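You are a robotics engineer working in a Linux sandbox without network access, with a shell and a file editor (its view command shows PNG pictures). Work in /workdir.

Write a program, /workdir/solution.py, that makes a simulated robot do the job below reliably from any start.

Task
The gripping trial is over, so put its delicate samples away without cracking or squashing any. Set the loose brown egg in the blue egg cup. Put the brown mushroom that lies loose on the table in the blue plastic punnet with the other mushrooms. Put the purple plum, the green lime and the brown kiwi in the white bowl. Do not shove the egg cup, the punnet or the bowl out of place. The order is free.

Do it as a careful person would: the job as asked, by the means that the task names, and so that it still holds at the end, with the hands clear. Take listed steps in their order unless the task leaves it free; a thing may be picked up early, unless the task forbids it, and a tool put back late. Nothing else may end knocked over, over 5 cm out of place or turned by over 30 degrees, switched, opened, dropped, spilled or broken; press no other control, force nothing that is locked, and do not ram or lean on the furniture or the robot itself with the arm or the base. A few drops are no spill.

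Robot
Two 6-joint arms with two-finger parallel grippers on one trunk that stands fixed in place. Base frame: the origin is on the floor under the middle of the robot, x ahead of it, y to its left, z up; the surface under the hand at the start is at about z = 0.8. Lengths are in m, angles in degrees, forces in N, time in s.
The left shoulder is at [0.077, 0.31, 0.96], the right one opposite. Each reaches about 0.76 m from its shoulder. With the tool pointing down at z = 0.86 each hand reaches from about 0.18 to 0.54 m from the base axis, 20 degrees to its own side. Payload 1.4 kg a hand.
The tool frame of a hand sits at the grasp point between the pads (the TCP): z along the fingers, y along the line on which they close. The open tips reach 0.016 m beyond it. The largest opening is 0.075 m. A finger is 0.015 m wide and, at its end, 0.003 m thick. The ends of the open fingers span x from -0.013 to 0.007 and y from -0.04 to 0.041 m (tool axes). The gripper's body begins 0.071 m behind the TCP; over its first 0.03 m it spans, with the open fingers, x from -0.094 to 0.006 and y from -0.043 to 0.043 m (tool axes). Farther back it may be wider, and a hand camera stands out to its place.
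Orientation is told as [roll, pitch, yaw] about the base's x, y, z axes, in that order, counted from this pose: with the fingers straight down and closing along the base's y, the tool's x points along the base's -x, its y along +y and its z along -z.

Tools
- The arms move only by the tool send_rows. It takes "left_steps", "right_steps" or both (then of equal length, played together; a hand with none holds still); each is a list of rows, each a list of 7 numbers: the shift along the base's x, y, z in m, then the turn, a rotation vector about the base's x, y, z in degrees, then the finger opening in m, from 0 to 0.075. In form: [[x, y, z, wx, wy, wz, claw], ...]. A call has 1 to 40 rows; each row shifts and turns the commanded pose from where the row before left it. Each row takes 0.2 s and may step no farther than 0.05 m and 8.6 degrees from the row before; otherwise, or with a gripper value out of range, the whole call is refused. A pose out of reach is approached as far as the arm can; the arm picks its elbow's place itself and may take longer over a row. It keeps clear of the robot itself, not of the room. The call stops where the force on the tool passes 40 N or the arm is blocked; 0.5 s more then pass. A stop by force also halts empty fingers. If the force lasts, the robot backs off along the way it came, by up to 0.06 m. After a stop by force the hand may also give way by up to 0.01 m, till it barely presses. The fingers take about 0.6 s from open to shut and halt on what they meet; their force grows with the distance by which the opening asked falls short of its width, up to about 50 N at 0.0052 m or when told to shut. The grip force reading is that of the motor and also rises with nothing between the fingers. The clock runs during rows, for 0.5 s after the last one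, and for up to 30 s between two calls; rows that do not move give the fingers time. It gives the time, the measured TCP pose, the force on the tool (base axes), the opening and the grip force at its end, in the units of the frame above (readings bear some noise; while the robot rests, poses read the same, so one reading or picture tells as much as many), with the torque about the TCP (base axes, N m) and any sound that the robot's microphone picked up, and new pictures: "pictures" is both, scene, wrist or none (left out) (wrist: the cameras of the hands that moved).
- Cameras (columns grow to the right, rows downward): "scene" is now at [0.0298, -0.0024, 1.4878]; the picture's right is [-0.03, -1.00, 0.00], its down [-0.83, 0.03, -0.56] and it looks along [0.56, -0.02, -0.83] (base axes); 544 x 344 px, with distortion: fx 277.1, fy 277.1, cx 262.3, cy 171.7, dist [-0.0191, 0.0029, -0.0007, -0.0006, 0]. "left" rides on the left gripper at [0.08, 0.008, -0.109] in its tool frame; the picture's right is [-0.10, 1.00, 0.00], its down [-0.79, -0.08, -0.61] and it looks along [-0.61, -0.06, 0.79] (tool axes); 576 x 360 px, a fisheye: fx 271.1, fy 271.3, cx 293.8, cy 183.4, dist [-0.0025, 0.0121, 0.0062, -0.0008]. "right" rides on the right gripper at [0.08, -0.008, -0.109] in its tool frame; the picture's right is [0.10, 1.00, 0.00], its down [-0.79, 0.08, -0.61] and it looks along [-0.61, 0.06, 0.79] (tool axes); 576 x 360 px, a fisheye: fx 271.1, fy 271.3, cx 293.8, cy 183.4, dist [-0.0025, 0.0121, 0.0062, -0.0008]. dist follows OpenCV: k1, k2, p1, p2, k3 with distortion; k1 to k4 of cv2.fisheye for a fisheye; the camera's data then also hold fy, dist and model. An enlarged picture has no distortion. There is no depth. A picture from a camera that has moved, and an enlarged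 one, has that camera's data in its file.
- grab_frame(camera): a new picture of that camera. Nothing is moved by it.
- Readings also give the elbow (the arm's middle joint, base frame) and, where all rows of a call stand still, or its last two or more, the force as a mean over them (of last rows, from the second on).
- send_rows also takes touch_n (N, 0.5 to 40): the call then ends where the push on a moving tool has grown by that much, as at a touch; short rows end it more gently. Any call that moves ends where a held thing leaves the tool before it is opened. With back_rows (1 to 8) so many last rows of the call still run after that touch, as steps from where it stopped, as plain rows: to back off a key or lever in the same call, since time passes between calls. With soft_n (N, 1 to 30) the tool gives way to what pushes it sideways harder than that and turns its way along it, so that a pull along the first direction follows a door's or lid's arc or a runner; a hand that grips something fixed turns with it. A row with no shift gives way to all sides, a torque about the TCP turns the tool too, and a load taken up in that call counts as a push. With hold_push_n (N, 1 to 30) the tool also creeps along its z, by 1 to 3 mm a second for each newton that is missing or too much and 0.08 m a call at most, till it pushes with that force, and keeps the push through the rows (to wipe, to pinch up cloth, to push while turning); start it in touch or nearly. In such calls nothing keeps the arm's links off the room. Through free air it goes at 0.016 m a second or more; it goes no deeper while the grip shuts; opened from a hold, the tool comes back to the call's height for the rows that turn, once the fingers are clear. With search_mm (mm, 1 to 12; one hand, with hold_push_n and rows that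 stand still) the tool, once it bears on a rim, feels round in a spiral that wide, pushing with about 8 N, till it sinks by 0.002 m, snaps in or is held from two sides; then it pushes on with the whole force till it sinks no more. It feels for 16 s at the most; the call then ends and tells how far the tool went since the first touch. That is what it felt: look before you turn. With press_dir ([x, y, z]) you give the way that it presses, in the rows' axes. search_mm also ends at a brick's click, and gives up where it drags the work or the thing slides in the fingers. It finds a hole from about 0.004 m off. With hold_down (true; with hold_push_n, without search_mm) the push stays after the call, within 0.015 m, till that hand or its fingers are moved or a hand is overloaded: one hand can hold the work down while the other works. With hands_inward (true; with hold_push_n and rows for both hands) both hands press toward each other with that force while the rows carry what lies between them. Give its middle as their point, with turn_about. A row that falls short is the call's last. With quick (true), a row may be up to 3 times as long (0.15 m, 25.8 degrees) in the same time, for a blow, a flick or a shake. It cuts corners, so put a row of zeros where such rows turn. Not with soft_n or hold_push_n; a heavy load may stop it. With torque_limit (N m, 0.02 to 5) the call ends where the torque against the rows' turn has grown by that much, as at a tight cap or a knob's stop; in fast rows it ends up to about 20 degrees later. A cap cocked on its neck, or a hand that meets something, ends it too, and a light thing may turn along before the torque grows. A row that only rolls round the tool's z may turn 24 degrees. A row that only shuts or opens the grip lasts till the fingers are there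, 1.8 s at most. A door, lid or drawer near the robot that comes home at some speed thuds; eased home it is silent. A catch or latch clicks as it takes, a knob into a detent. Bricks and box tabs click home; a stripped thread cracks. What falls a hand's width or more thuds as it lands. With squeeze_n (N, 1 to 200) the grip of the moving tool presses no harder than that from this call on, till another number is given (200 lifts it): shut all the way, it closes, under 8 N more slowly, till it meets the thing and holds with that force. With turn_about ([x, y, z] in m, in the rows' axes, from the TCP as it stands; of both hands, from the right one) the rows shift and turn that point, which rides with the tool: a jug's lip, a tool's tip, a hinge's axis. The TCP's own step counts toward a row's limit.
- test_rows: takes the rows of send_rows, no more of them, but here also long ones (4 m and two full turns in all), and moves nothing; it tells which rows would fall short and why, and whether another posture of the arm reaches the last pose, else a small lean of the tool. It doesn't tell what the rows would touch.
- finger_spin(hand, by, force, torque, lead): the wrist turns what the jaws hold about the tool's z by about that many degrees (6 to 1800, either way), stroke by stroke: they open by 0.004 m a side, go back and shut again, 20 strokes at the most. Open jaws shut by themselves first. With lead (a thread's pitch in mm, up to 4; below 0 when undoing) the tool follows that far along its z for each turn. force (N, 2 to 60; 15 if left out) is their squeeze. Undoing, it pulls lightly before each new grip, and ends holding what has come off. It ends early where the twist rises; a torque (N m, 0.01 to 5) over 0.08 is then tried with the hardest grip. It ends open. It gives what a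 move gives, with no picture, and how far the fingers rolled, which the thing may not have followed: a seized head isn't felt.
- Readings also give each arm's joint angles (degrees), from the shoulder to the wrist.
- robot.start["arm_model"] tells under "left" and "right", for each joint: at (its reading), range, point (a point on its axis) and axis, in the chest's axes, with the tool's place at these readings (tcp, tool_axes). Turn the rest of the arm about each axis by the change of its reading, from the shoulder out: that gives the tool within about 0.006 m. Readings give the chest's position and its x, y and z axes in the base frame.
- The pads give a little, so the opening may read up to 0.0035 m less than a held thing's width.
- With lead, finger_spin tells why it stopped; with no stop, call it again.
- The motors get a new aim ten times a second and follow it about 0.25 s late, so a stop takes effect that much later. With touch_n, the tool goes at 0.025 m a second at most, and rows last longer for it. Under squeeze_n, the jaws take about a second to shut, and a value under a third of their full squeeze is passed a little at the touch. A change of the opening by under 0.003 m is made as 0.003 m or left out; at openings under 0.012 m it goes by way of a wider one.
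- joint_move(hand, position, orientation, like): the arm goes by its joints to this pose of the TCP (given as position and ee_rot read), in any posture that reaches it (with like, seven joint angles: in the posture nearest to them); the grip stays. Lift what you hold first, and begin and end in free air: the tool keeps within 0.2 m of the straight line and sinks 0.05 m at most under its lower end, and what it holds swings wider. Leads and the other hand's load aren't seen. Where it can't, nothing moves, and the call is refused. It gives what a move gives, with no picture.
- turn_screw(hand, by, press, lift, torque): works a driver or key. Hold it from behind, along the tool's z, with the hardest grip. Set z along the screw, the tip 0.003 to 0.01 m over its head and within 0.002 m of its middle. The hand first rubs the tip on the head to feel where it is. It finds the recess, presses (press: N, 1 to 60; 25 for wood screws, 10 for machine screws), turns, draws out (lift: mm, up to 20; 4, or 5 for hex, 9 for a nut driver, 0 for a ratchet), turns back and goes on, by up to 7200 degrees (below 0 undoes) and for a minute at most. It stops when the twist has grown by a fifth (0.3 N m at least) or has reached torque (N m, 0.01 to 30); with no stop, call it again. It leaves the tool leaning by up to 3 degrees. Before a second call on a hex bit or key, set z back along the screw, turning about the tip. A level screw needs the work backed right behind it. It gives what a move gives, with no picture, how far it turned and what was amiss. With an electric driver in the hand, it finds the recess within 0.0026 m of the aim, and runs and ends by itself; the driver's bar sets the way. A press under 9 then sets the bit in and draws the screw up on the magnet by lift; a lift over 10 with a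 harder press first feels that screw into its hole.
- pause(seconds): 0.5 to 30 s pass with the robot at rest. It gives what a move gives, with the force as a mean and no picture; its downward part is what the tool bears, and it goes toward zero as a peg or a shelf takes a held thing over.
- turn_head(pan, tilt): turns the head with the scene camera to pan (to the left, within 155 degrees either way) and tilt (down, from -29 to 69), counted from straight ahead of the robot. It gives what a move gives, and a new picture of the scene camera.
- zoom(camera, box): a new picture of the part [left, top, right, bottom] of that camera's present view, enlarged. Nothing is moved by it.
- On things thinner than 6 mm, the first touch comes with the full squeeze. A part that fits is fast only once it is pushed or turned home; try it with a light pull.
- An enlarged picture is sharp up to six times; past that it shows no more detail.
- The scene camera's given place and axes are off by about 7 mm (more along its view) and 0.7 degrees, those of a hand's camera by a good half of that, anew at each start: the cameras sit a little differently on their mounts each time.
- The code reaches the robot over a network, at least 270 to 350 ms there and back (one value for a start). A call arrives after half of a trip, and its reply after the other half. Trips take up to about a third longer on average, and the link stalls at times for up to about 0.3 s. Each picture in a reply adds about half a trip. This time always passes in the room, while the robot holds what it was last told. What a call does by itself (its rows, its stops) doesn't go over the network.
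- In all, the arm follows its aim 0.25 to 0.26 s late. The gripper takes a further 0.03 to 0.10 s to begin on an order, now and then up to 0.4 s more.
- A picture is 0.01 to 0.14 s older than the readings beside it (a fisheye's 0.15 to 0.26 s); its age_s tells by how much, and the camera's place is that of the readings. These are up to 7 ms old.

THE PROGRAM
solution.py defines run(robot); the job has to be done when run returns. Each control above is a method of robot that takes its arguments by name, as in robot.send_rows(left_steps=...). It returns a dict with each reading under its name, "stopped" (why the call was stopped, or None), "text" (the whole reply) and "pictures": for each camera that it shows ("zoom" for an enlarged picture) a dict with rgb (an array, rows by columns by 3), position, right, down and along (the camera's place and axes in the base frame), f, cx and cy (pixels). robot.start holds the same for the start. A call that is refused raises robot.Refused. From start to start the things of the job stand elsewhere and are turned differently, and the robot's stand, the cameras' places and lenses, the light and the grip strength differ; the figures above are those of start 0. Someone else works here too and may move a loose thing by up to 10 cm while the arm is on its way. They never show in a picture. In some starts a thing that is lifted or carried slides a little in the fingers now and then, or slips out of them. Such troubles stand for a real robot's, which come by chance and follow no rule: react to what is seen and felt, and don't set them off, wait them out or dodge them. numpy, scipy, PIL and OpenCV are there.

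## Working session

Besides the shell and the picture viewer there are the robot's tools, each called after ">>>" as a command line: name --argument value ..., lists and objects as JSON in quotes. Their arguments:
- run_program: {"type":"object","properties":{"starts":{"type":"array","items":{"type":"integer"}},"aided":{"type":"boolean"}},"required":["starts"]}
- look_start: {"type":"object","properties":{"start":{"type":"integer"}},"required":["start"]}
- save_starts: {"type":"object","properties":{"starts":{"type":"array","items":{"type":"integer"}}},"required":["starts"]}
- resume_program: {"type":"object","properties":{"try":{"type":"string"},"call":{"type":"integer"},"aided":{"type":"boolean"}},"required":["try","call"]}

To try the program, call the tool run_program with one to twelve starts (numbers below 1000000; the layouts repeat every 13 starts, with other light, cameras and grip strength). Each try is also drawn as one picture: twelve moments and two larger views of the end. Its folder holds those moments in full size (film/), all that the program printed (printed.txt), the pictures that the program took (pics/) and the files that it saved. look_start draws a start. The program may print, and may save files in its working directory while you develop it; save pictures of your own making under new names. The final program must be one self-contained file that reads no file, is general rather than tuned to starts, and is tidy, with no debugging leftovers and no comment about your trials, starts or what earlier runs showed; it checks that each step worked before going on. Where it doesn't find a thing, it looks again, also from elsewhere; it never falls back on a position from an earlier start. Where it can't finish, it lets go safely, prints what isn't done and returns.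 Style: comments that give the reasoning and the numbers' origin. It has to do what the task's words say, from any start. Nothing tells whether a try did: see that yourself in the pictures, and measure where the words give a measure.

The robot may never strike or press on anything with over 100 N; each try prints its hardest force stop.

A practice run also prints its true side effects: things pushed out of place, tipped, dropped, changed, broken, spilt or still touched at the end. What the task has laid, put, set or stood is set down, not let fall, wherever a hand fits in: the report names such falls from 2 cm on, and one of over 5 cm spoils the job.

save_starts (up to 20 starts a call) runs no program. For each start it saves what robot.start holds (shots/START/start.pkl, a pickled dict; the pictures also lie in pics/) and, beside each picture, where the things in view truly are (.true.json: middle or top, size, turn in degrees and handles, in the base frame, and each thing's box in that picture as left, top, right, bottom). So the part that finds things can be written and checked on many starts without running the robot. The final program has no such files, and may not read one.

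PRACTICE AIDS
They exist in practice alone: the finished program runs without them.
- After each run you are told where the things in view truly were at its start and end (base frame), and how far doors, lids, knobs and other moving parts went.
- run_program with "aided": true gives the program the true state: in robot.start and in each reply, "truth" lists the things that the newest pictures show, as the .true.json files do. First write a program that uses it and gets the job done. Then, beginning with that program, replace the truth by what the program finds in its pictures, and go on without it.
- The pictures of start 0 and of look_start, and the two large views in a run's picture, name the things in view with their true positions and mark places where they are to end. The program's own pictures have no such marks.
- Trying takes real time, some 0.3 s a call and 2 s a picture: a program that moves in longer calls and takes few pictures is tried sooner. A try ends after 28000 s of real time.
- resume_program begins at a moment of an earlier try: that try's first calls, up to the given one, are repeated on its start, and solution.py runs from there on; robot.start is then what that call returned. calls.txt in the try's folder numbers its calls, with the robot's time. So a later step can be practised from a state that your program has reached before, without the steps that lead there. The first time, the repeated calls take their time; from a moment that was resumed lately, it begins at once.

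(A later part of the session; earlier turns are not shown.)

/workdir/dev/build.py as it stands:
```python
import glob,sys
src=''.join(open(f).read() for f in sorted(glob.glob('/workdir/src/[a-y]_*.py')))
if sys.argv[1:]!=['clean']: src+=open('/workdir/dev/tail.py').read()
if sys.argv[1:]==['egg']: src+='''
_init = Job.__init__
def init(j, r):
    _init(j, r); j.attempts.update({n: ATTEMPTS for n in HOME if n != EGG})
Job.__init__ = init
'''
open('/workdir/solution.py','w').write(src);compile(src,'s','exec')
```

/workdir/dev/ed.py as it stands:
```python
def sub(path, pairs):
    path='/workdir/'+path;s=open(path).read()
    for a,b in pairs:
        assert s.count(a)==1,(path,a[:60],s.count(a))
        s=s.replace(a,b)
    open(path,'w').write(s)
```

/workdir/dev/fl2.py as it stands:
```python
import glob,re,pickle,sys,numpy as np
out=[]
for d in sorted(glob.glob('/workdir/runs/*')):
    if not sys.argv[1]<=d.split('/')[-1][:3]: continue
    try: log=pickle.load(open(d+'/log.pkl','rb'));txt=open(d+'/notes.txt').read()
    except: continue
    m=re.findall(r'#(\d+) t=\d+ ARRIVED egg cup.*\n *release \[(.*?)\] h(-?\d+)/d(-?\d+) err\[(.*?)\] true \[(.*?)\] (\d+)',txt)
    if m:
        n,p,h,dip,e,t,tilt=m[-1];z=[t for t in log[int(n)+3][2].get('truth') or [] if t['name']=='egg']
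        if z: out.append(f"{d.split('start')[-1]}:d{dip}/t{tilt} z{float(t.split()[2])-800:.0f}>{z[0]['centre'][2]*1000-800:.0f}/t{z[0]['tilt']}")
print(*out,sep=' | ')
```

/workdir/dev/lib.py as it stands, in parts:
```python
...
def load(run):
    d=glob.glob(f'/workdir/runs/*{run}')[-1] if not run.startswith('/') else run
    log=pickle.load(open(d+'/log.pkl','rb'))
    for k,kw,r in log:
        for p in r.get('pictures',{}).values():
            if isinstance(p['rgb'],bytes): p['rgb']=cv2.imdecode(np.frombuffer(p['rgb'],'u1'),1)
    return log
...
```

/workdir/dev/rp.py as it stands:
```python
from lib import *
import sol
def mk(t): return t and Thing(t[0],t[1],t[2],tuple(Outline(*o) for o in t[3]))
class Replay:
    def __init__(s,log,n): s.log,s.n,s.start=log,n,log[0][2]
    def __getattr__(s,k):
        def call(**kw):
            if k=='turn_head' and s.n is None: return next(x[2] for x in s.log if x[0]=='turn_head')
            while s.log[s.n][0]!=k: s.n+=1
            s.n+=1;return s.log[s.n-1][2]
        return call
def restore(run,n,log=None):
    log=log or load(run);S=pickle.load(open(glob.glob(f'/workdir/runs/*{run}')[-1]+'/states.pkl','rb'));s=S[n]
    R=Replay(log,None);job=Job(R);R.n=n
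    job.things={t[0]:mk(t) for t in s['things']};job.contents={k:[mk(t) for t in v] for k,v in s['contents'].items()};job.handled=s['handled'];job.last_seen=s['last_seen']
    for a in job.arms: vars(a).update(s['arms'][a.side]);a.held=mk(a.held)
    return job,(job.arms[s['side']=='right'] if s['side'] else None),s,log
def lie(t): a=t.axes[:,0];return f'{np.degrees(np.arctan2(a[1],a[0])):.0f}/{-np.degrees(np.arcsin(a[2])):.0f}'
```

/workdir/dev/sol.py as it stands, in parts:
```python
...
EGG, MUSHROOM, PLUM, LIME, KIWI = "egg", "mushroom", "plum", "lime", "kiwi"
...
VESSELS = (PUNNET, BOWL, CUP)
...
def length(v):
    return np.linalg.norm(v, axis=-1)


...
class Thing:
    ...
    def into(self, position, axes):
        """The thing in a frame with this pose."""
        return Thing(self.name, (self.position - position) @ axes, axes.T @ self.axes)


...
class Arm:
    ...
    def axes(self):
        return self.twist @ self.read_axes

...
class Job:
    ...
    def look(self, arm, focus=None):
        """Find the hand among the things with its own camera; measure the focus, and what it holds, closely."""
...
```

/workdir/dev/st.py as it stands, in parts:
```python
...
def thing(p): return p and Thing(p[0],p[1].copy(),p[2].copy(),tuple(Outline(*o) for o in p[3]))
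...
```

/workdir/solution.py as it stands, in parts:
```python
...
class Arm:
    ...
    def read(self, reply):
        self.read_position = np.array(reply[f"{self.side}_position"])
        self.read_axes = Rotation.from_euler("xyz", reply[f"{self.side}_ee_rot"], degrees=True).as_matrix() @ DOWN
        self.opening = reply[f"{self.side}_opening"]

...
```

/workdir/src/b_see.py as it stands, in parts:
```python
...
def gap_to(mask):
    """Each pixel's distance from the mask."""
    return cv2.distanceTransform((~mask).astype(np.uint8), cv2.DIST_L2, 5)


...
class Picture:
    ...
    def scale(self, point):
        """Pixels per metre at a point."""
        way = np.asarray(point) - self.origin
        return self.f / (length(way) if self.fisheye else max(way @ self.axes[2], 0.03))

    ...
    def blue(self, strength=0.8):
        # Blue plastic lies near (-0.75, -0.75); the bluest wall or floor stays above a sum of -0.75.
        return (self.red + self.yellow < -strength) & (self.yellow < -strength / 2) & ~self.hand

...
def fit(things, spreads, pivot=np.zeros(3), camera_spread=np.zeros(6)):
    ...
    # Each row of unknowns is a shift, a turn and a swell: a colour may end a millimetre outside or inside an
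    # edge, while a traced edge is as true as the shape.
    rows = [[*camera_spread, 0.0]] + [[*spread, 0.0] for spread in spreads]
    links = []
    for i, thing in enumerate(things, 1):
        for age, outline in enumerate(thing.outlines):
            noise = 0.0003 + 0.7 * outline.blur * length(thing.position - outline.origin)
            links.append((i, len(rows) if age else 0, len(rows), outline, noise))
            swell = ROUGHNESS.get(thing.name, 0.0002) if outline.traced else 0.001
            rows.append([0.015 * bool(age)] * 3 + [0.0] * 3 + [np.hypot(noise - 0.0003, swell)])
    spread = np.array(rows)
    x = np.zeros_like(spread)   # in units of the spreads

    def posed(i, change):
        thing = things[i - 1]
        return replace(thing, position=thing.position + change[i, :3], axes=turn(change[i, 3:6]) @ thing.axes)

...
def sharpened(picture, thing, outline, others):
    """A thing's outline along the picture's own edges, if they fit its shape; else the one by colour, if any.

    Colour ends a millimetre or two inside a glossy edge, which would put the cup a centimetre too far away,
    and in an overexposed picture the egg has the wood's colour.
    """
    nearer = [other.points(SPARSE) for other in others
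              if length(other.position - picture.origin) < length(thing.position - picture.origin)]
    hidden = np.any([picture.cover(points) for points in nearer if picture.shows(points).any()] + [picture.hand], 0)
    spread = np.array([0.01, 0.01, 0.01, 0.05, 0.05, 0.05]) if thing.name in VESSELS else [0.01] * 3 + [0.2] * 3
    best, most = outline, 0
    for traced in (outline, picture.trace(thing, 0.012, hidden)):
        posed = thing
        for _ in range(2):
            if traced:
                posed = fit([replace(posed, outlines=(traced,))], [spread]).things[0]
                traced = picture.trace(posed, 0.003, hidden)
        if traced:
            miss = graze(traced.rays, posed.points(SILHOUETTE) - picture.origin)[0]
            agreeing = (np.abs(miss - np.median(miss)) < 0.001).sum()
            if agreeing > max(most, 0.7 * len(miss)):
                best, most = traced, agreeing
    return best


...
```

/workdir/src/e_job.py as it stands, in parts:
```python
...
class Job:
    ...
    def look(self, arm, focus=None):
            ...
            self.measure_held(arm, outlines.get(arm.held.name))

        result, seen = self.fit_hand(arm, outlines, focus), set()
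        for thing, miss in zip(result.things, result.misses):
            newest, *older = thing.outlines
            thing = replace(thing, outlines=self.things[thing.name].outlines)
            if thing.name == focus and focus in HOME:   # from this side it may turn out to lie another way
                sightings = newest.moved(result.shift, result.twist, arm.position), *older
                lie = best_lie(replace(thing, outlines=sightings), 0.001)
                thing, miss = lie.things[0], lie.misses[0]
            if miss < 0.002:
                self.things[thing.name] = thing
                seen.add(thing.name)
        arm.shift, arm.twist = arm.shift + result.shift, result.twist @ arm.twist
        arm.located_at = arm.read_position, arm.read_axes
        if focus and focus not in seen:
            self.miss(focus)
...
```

View /workdir/dev/m1.png

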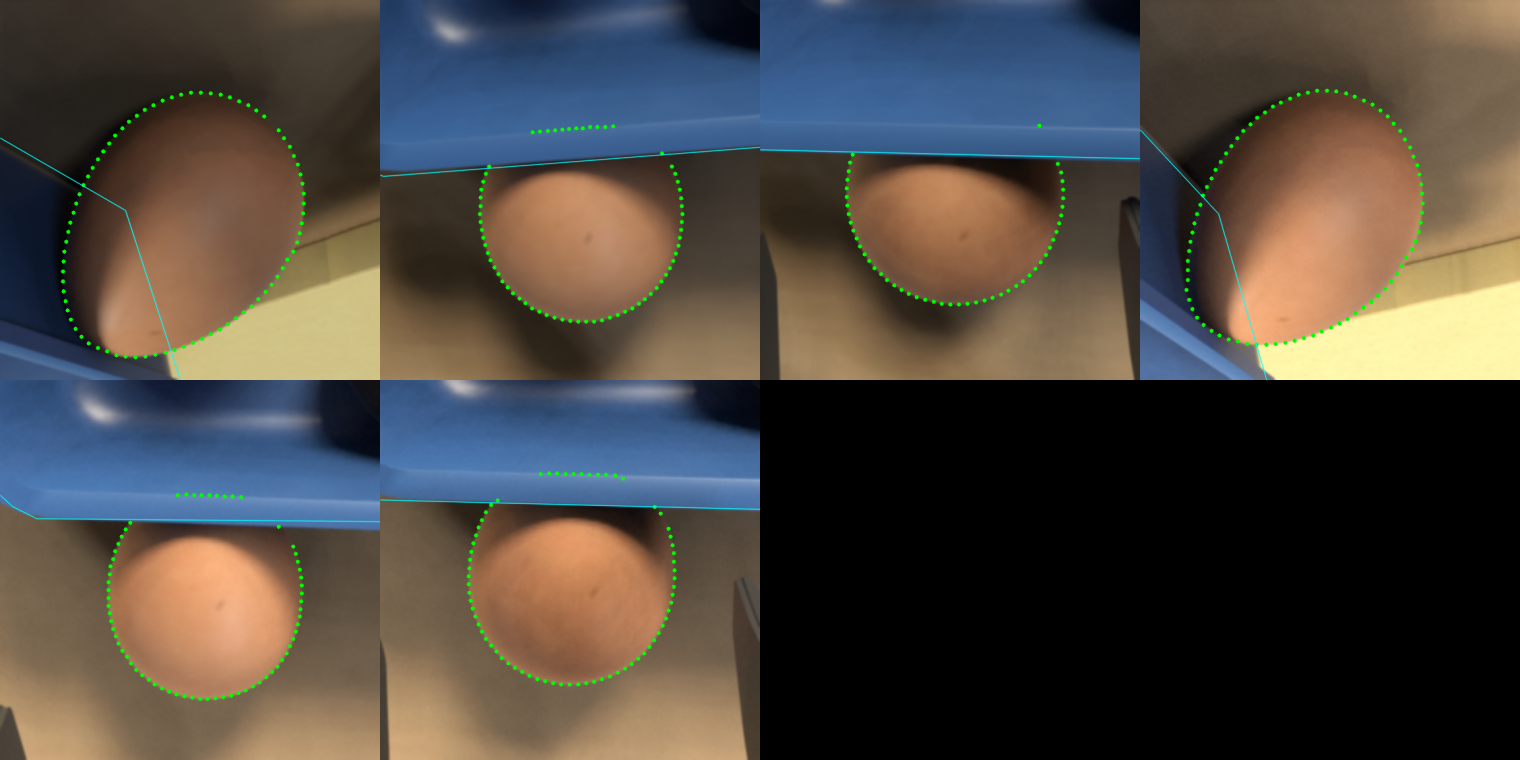

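```bash
cd /workdir/dev; cat > ch3.py <<'E'
from rp import *
import sys
from multiprocessing import Pool
TRUE=Rotation.from_euler('ZY',[-103,-39],degrees=True).as_matrix()[:,0]
def one(run):
    S=pickle.load(open(glob.glob(f'/workdir/runs/*{run}')[-1]+'/states.pkl','rb'));log=load(run);egg=None;out=[];prev=None
    for n in [n for n,s in S.items() if s['focus']=='egg']:
        job,arm,s,log=restore(run,n,log)
        if egg is not None and len(job.things[EGG].outlines)>1: job.things[EGG]=egg
        try: job.look(arm,'egg')
        except Setback as e: out.append('X')
        egg=job.things[EGG];out.append(f'{lie(egg)}({np.degrees(np.arccos(egg.axes[:,0]@TRUE)):.0f})')
    return run+' '+' '.join(out)
if __name__=='__main__':
    cv2.setNumThreads(1)
    with Pool(6) as p: print(*p.map(one,[f'030_start{s}' for s in (141,180,154,193,76,167)]+[f'029_start{s}' for s in (141,180,154,193,167)]),sep='\n')
E
nproc; time OMP_NUM_THREADS=1 python ch3.py
```

```text
2
030_start141 -95/-36(6) -99/-38(3) -103/-40(1)
030_start180 -94/-36(7) -98/-38(4) -100/-39(3)
030_start154 -93/-35(9) -100/-38(2) -99/-38(3)
030_start193 -91/-34(11) X -105/-41(2) -92/-34(10) -99/-38(3) -99/-38(3) -99/-38(3)
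030_start76 X -91/-36(10) -91/-35(11) -104/-41(2) -111/-45(8)
030_start167 -96/-37(6) -105/-41(3) -124/-47(18)
029_start141 -91/-28(15) -117/-58(21) -119/-59(23)
029_start180 -91/-27(16) -117/-58(21) -119/-59(22)
029_start154 -94/-29(13) -111/-52(14) -116/-55(18)
029_start193 -95/-33(9) -114/-50(14) -116/-52(16)
029_start167 -91/-27(15) -100/-40(3) -100/-41(3)
real	0m18.852s
user	0m34.968s
sys	0m0.974s
```

```bash
cd /workdir/dev; cp ../src/b_see.py /tmp/b0.py; cp ../src/e_job.py /tmp/e0.py
cat > t.py <<'E'
from ed import sub
sub('src/b_see.py',[('''    spread = np.array([0.01, 0.01, 0.01, 0.05, 0.05, 0.05]) if thing.name in VESSELS''','''    if thing.name not in VESSELS:   # an edge inside the blue is a vessel's own
        hidden |= gap_to(~picture.blue()) > 0.004 * picture.scale(thing.position)
    spread = np.array([0.01, 0.01, 0.01, 0.05, 0.05, 0.05]) if thing.name in VESSELS''')])
E
python t.py; echo A; OMP_NUM_THREADS=1 python ch3.py; cp /tmp/b0.py ../src/b_see.py
sed -i 's/lie = best_lie(replace(thing, outlines=sightings), 0.001)/lie = best_lie(replace(thing, outlines=sightings), 0.004)/' ../src/e_job.py; echo B;  OMP_NUM_THREADS=1 python ch3.py; cp /tmp/e0.py ../src/e_job.py
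sed -i 's/swell = ROUGHNESS.get(thing.name, 0.0002) if/swell = ROUGHNESS.get(thing.name, 0.0006) if/' ../src/b_see.py;  echo C;  OMP_NUM_THREADS=1 python ch3.py; cp /tmp/b0.py ../src/b_see.py
```

```text
A
030_start141 -95/-36(6) -99/-38(3) -99/-38(3)
030_start180 -94/-36(7) -99/-38(4) -99/-38(3)
030_start154 -93/-35(9) -100/-38(2) -99/-38(3)
030_start193 -91/-34(11) X -99/-38(3) -92/-34(10) -99/-38(3) -99/-38(3) -99/-38(3)
030_start76 X -91/-36(10) -91/-35(11) -100/-39(2) -100/-39(2)
030_start167 -96/-37(6) -101/-39(2) -100/-39(2)
029_start141 -91/-28(15) -98/-39(4) -99/-41(4)
029_start180 -91/-27(16) -97/-37(5) -100/-41(3)
029_start154 -94/-29(13) -100/-38(2) -99/-37(3)
029_start193 -95/-33(9) -101/-40(2) -100/-40(2)
029_start167 -91/-27(15) -98/-38(4) -99/-38(3)
B
030_start141 -94/-36(8) -99/-38(3) -102/-40(1)
030_start180 -94/-36(8) -105/-40(2) -121/-44(14)
030_start154 -93/-35(9) -100/-38(3) -99/-38(3)
030_start193 -92/-35(10) -104/-40(2) -93/-35(9) -99/-38(4) -99/-38(3) -99/-38(3)
030_start76 X -92/-36(9) -92/-35(10) -104/-41(3) -109/-44(7)
030_start167 -94/-36(8) -101/-39(1) -100/-39(2)
029_start141 -91/-27(15) -122/-61(25) -121/-60(24)
029_start180 -90/-26(17) -118/-58(21) -120/-60(24)
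029_start154 -94/-28(13) -114/-53(16) -118/-56(20)
029_start193 -94/-32(10) -114/-51(14) -116/-52(16)
029_start167 -91/-27(16) -101/-42(4) -100/-42(3)
C
030_start141 -96/-37(6) -98/-38(4) -104/-41(2)
030_start180 -95/-36(7) -111/-42(7) -124/-45(16)
030_start154 -93/-35(9) -99/-38(3) -99/-38(3)
030_start193 -91/-34(11) X -110/-43(6) -93/-34(10) -99/-38(3) -99/-38(3) -99/-37(3)
030_start76 X -93/-36(8) -91/-35(10) -106/-42(4) -111/-44(8)
030_start167 -97/-37(5) -100/-38(3) -100/-39(3)
029_start141 -91/-29(14) -118/-59(22) -121/-61(24)
029_start180 -91/-28(15) -115/-57(19) -118/-59(22)
029_start154 -95/-30(11) -110/-51(13) -117/-56(19)
029_start193 -96/-34(7) -113/-50(13) -116/-52(16)
029_start167 -93/-29(13) -100/-41(3) -100/-40(3)
```

```bash
cd /workdir/dev; cat > all.py <<'E'
from rp import *
import sys
from multiprocessing import Pool
def one(d):
    run=d.split('/')[-1];S=pickle.load(open(d+'/states.pkl','rb'));log=load(run);out={}
    for n,s in S.items():
        if s['call']!='look' or not s['focus']: continue
        f=s['focus'];a=s['arms'][s['side']]
        if not (f in(EGG,MUSHROOM) or (a['held'] and a['held'][0] in(EGG,MUSHROOM))): continue
        job,arm,s,log=restore(run,n,log)
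        try: job.look(arm,f)
        except Setback as e: out[run,n]=(f,None);continue
        t=job.things[f].into(arm.position,arm.axes)
        out[run,n]=(f,t.position,t.axes[:,0],arm.held and arm.held.position,arm.held and arm.held.axes[:,0])
    return out
if __name__=='__main__':
    cv2.setNumThreads(1);R={}
    with Pool(2) as p:
        for o in p.map(one,sorted(sum((glob.glob(f'/workdir/runs/{r}_*') for r in sys.argv[2:]),[]))): R.update(o)
    pickle.dump(R,open(sys.argv[1],'wb'))
E
export OMP_NUM_THREADS=1; time python all.py /tmp/a0.pkl 028 029
cat > t.py <<'E'
from ed import sub
sub('src/b_see.py',[('''    spread = np.array([0.01, 0.01, 0.01, 0.05, 0.05, 0.05]) if thing.name in VESSELS''','''    if thing.name not in VESSELS:   # an edge 4 mm or more inside the blue is a vessel's own, such as its lip
        hidden |= gap_to(~picture.blue()) > 0.004 * picture.scale(thing.position)
    spread = np.array([0.01, 0.01, 0.01, 0.05, 0.05, 0.05]) if thing.name in VESSELS''')])
E
python t.py; python all.py /tmp/a1.pkl 028 029
cat > cmp.py <<'E'
import pickle,sys,numpy as np
A,B=[pickle.load(open(f,'rb')) for f in sys.argv[1:3]];n=0
ang=lambda a,b:np.degrees(np.arccos(min(1,abs(a@b))))
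for k in A:
    a,b=A[k],B[k];n+=1
    if a[1] is None or b[1] is None:
        if (a[1] is None)!=(b[1] is None): print(k,a[0],a[1] is None,b[1] is None)
        continue
    d=[np.linalg.norm(a[1]-b[1])*1000,ang(a[2],b[2])*(a[0]=='egg')]
    if a[3] is not None: d+=[np.linalg.norm(a[3]-b[3])*1000,ang(a[4],b[4])]
    if max(d[0::2])>1 or max(d[1::2])>4: print(k,a[0],np.round(d,1))
print(n)
E
python cmp.py /tmp/a0.pkl /tmp/a1.pkl
```

```text
('028_start141', 126) punnet [0.  0.  2.1 3.1]
('029_start141', 127) egg [ 2.2 22.8]
('029_start141', 131) egg [1.4 2.9]
('029_start154', 133) egg [ 1.6 15.4]
('029_start154', 137) egg [1.4 6.9]
('029_start180', 141) egg [ 2.3 24.7]
('029_start180', 145) egg [1.3 9.2]
('029_start193', 129) egg [ 1.6 14.1]
('029_start193', 133) egg [0.7 4.6]
178
real	1m6.411s
user	1m59.555s
sys	0m3.536s
```

```bash
cd /workdir/dev; python fl2.py 022 | tr '|' '\n' | awk '{split($2,a,/[z>\/]/); print a[2]-a[3]}' | sort -n | uniq -c | tr '\n' ';'; echo
```

```text
      1 1;      1 3;      1 5;      1 6;      2 7;      4 8;      1 9;      5 10;      7 11;      8 12;      7 13;      5 14;      5 16;      1 17;      5 18;      3 19;      1 20;
```

```bash
cd /workdir/dev; cat > t.py <<'E'
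from lib import *
import sys
for run in sys.argv[2:]:
    log=load(run);last=None
    for i,(k,kw,r) in enumerate(log):
        z=[t for t in (r.get('truth') or []) if t['name']==sys.argv[1]]
        if z:
            s=np.array(z[0]['centre'])
            if last is None or length(s-last)>0.002: print(run,i,k,s*1000,[np.array(log[j][2].get(h+'_position',0))*1000 for j in (i,) for h in('left','right')]);last=s
E
python t.py 'cereal bowl' 029_start124; cat /workdir/runs/029_start124/printed.txt
```

```text
029_start124 0 start [642. -65. 834.] [array([396.3, 303. , 885.9]), array([ 397.3, -300.2,  884.3])]
029_start124 18 send_rows [647. -95. 834.] [array([260.9, 620.2, 983.7]), array([483.4, -51.5, 904.6])]
the kiwi is in the bowl
the lime is in the bowl
the plum is in the bowl
the mushroom is in the punnet
the egg is in the egg cup
```

```bash
cd /workdir/dev; python build.py clean; cd ..; wc solution.py; awk 'length>120{print FILENAME": "FNR": "length}' solution.py; python -m pyflakes solution.py 2>&1 | head; python - <<'E'
import ast,re,collections
s=open('/workdir/solution.py').read();t=ast.parse(s)
words=collections.Counter(re.findall(r'[A-Za-z_]\w*',s))
for n in ast.walk(t):
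    names=[]
    if isinstance(n,(ast.FunctionDef,ast.ClassDef)): names=[n.name]
    if isinstance(n,ast.Name) and isinstance(n.ctx,ast.Store): names=[n.id]
    if isinstance(n,ast.Attribute) and isinstance(n.ctx,ast.Store): names=[n.attr]
    if isinstance(n,ast.alias): names=[n.asname or n.name]
    for m in names:
        if words[m]<2: print('once',m)
for f in ast.walk(t):
    if isinstance(f,ast.FunctionDef):
        st={n.id for n in ast.walk(f) if isinstance(n,ast.Name) and isinstance(n.ctx,ast.Store)}|{a.arg for a in f.args.args}
        ld={n.id for n in ast.walk(f) if isinstance(n,ast.Name) and isinstance(n.ctx,ast.Load)}
        if u:=st-ld-{'_','self'}: print(f.name,u)
E
grep -niE "trial|\bstart [0-9]|\bruns?\b|layout|earlier|debug|todo|open\(|pickle" solution.py; cp solution.py keep/v031.py; cp -r src keep/src031
```

```text
 1655 11484 91441 solution.py
python3.13: No module named pyflakes
once run
423:        # The edge runs half a pixel outside the middles of the mask's last pixels.
1643:def run(robot):
```

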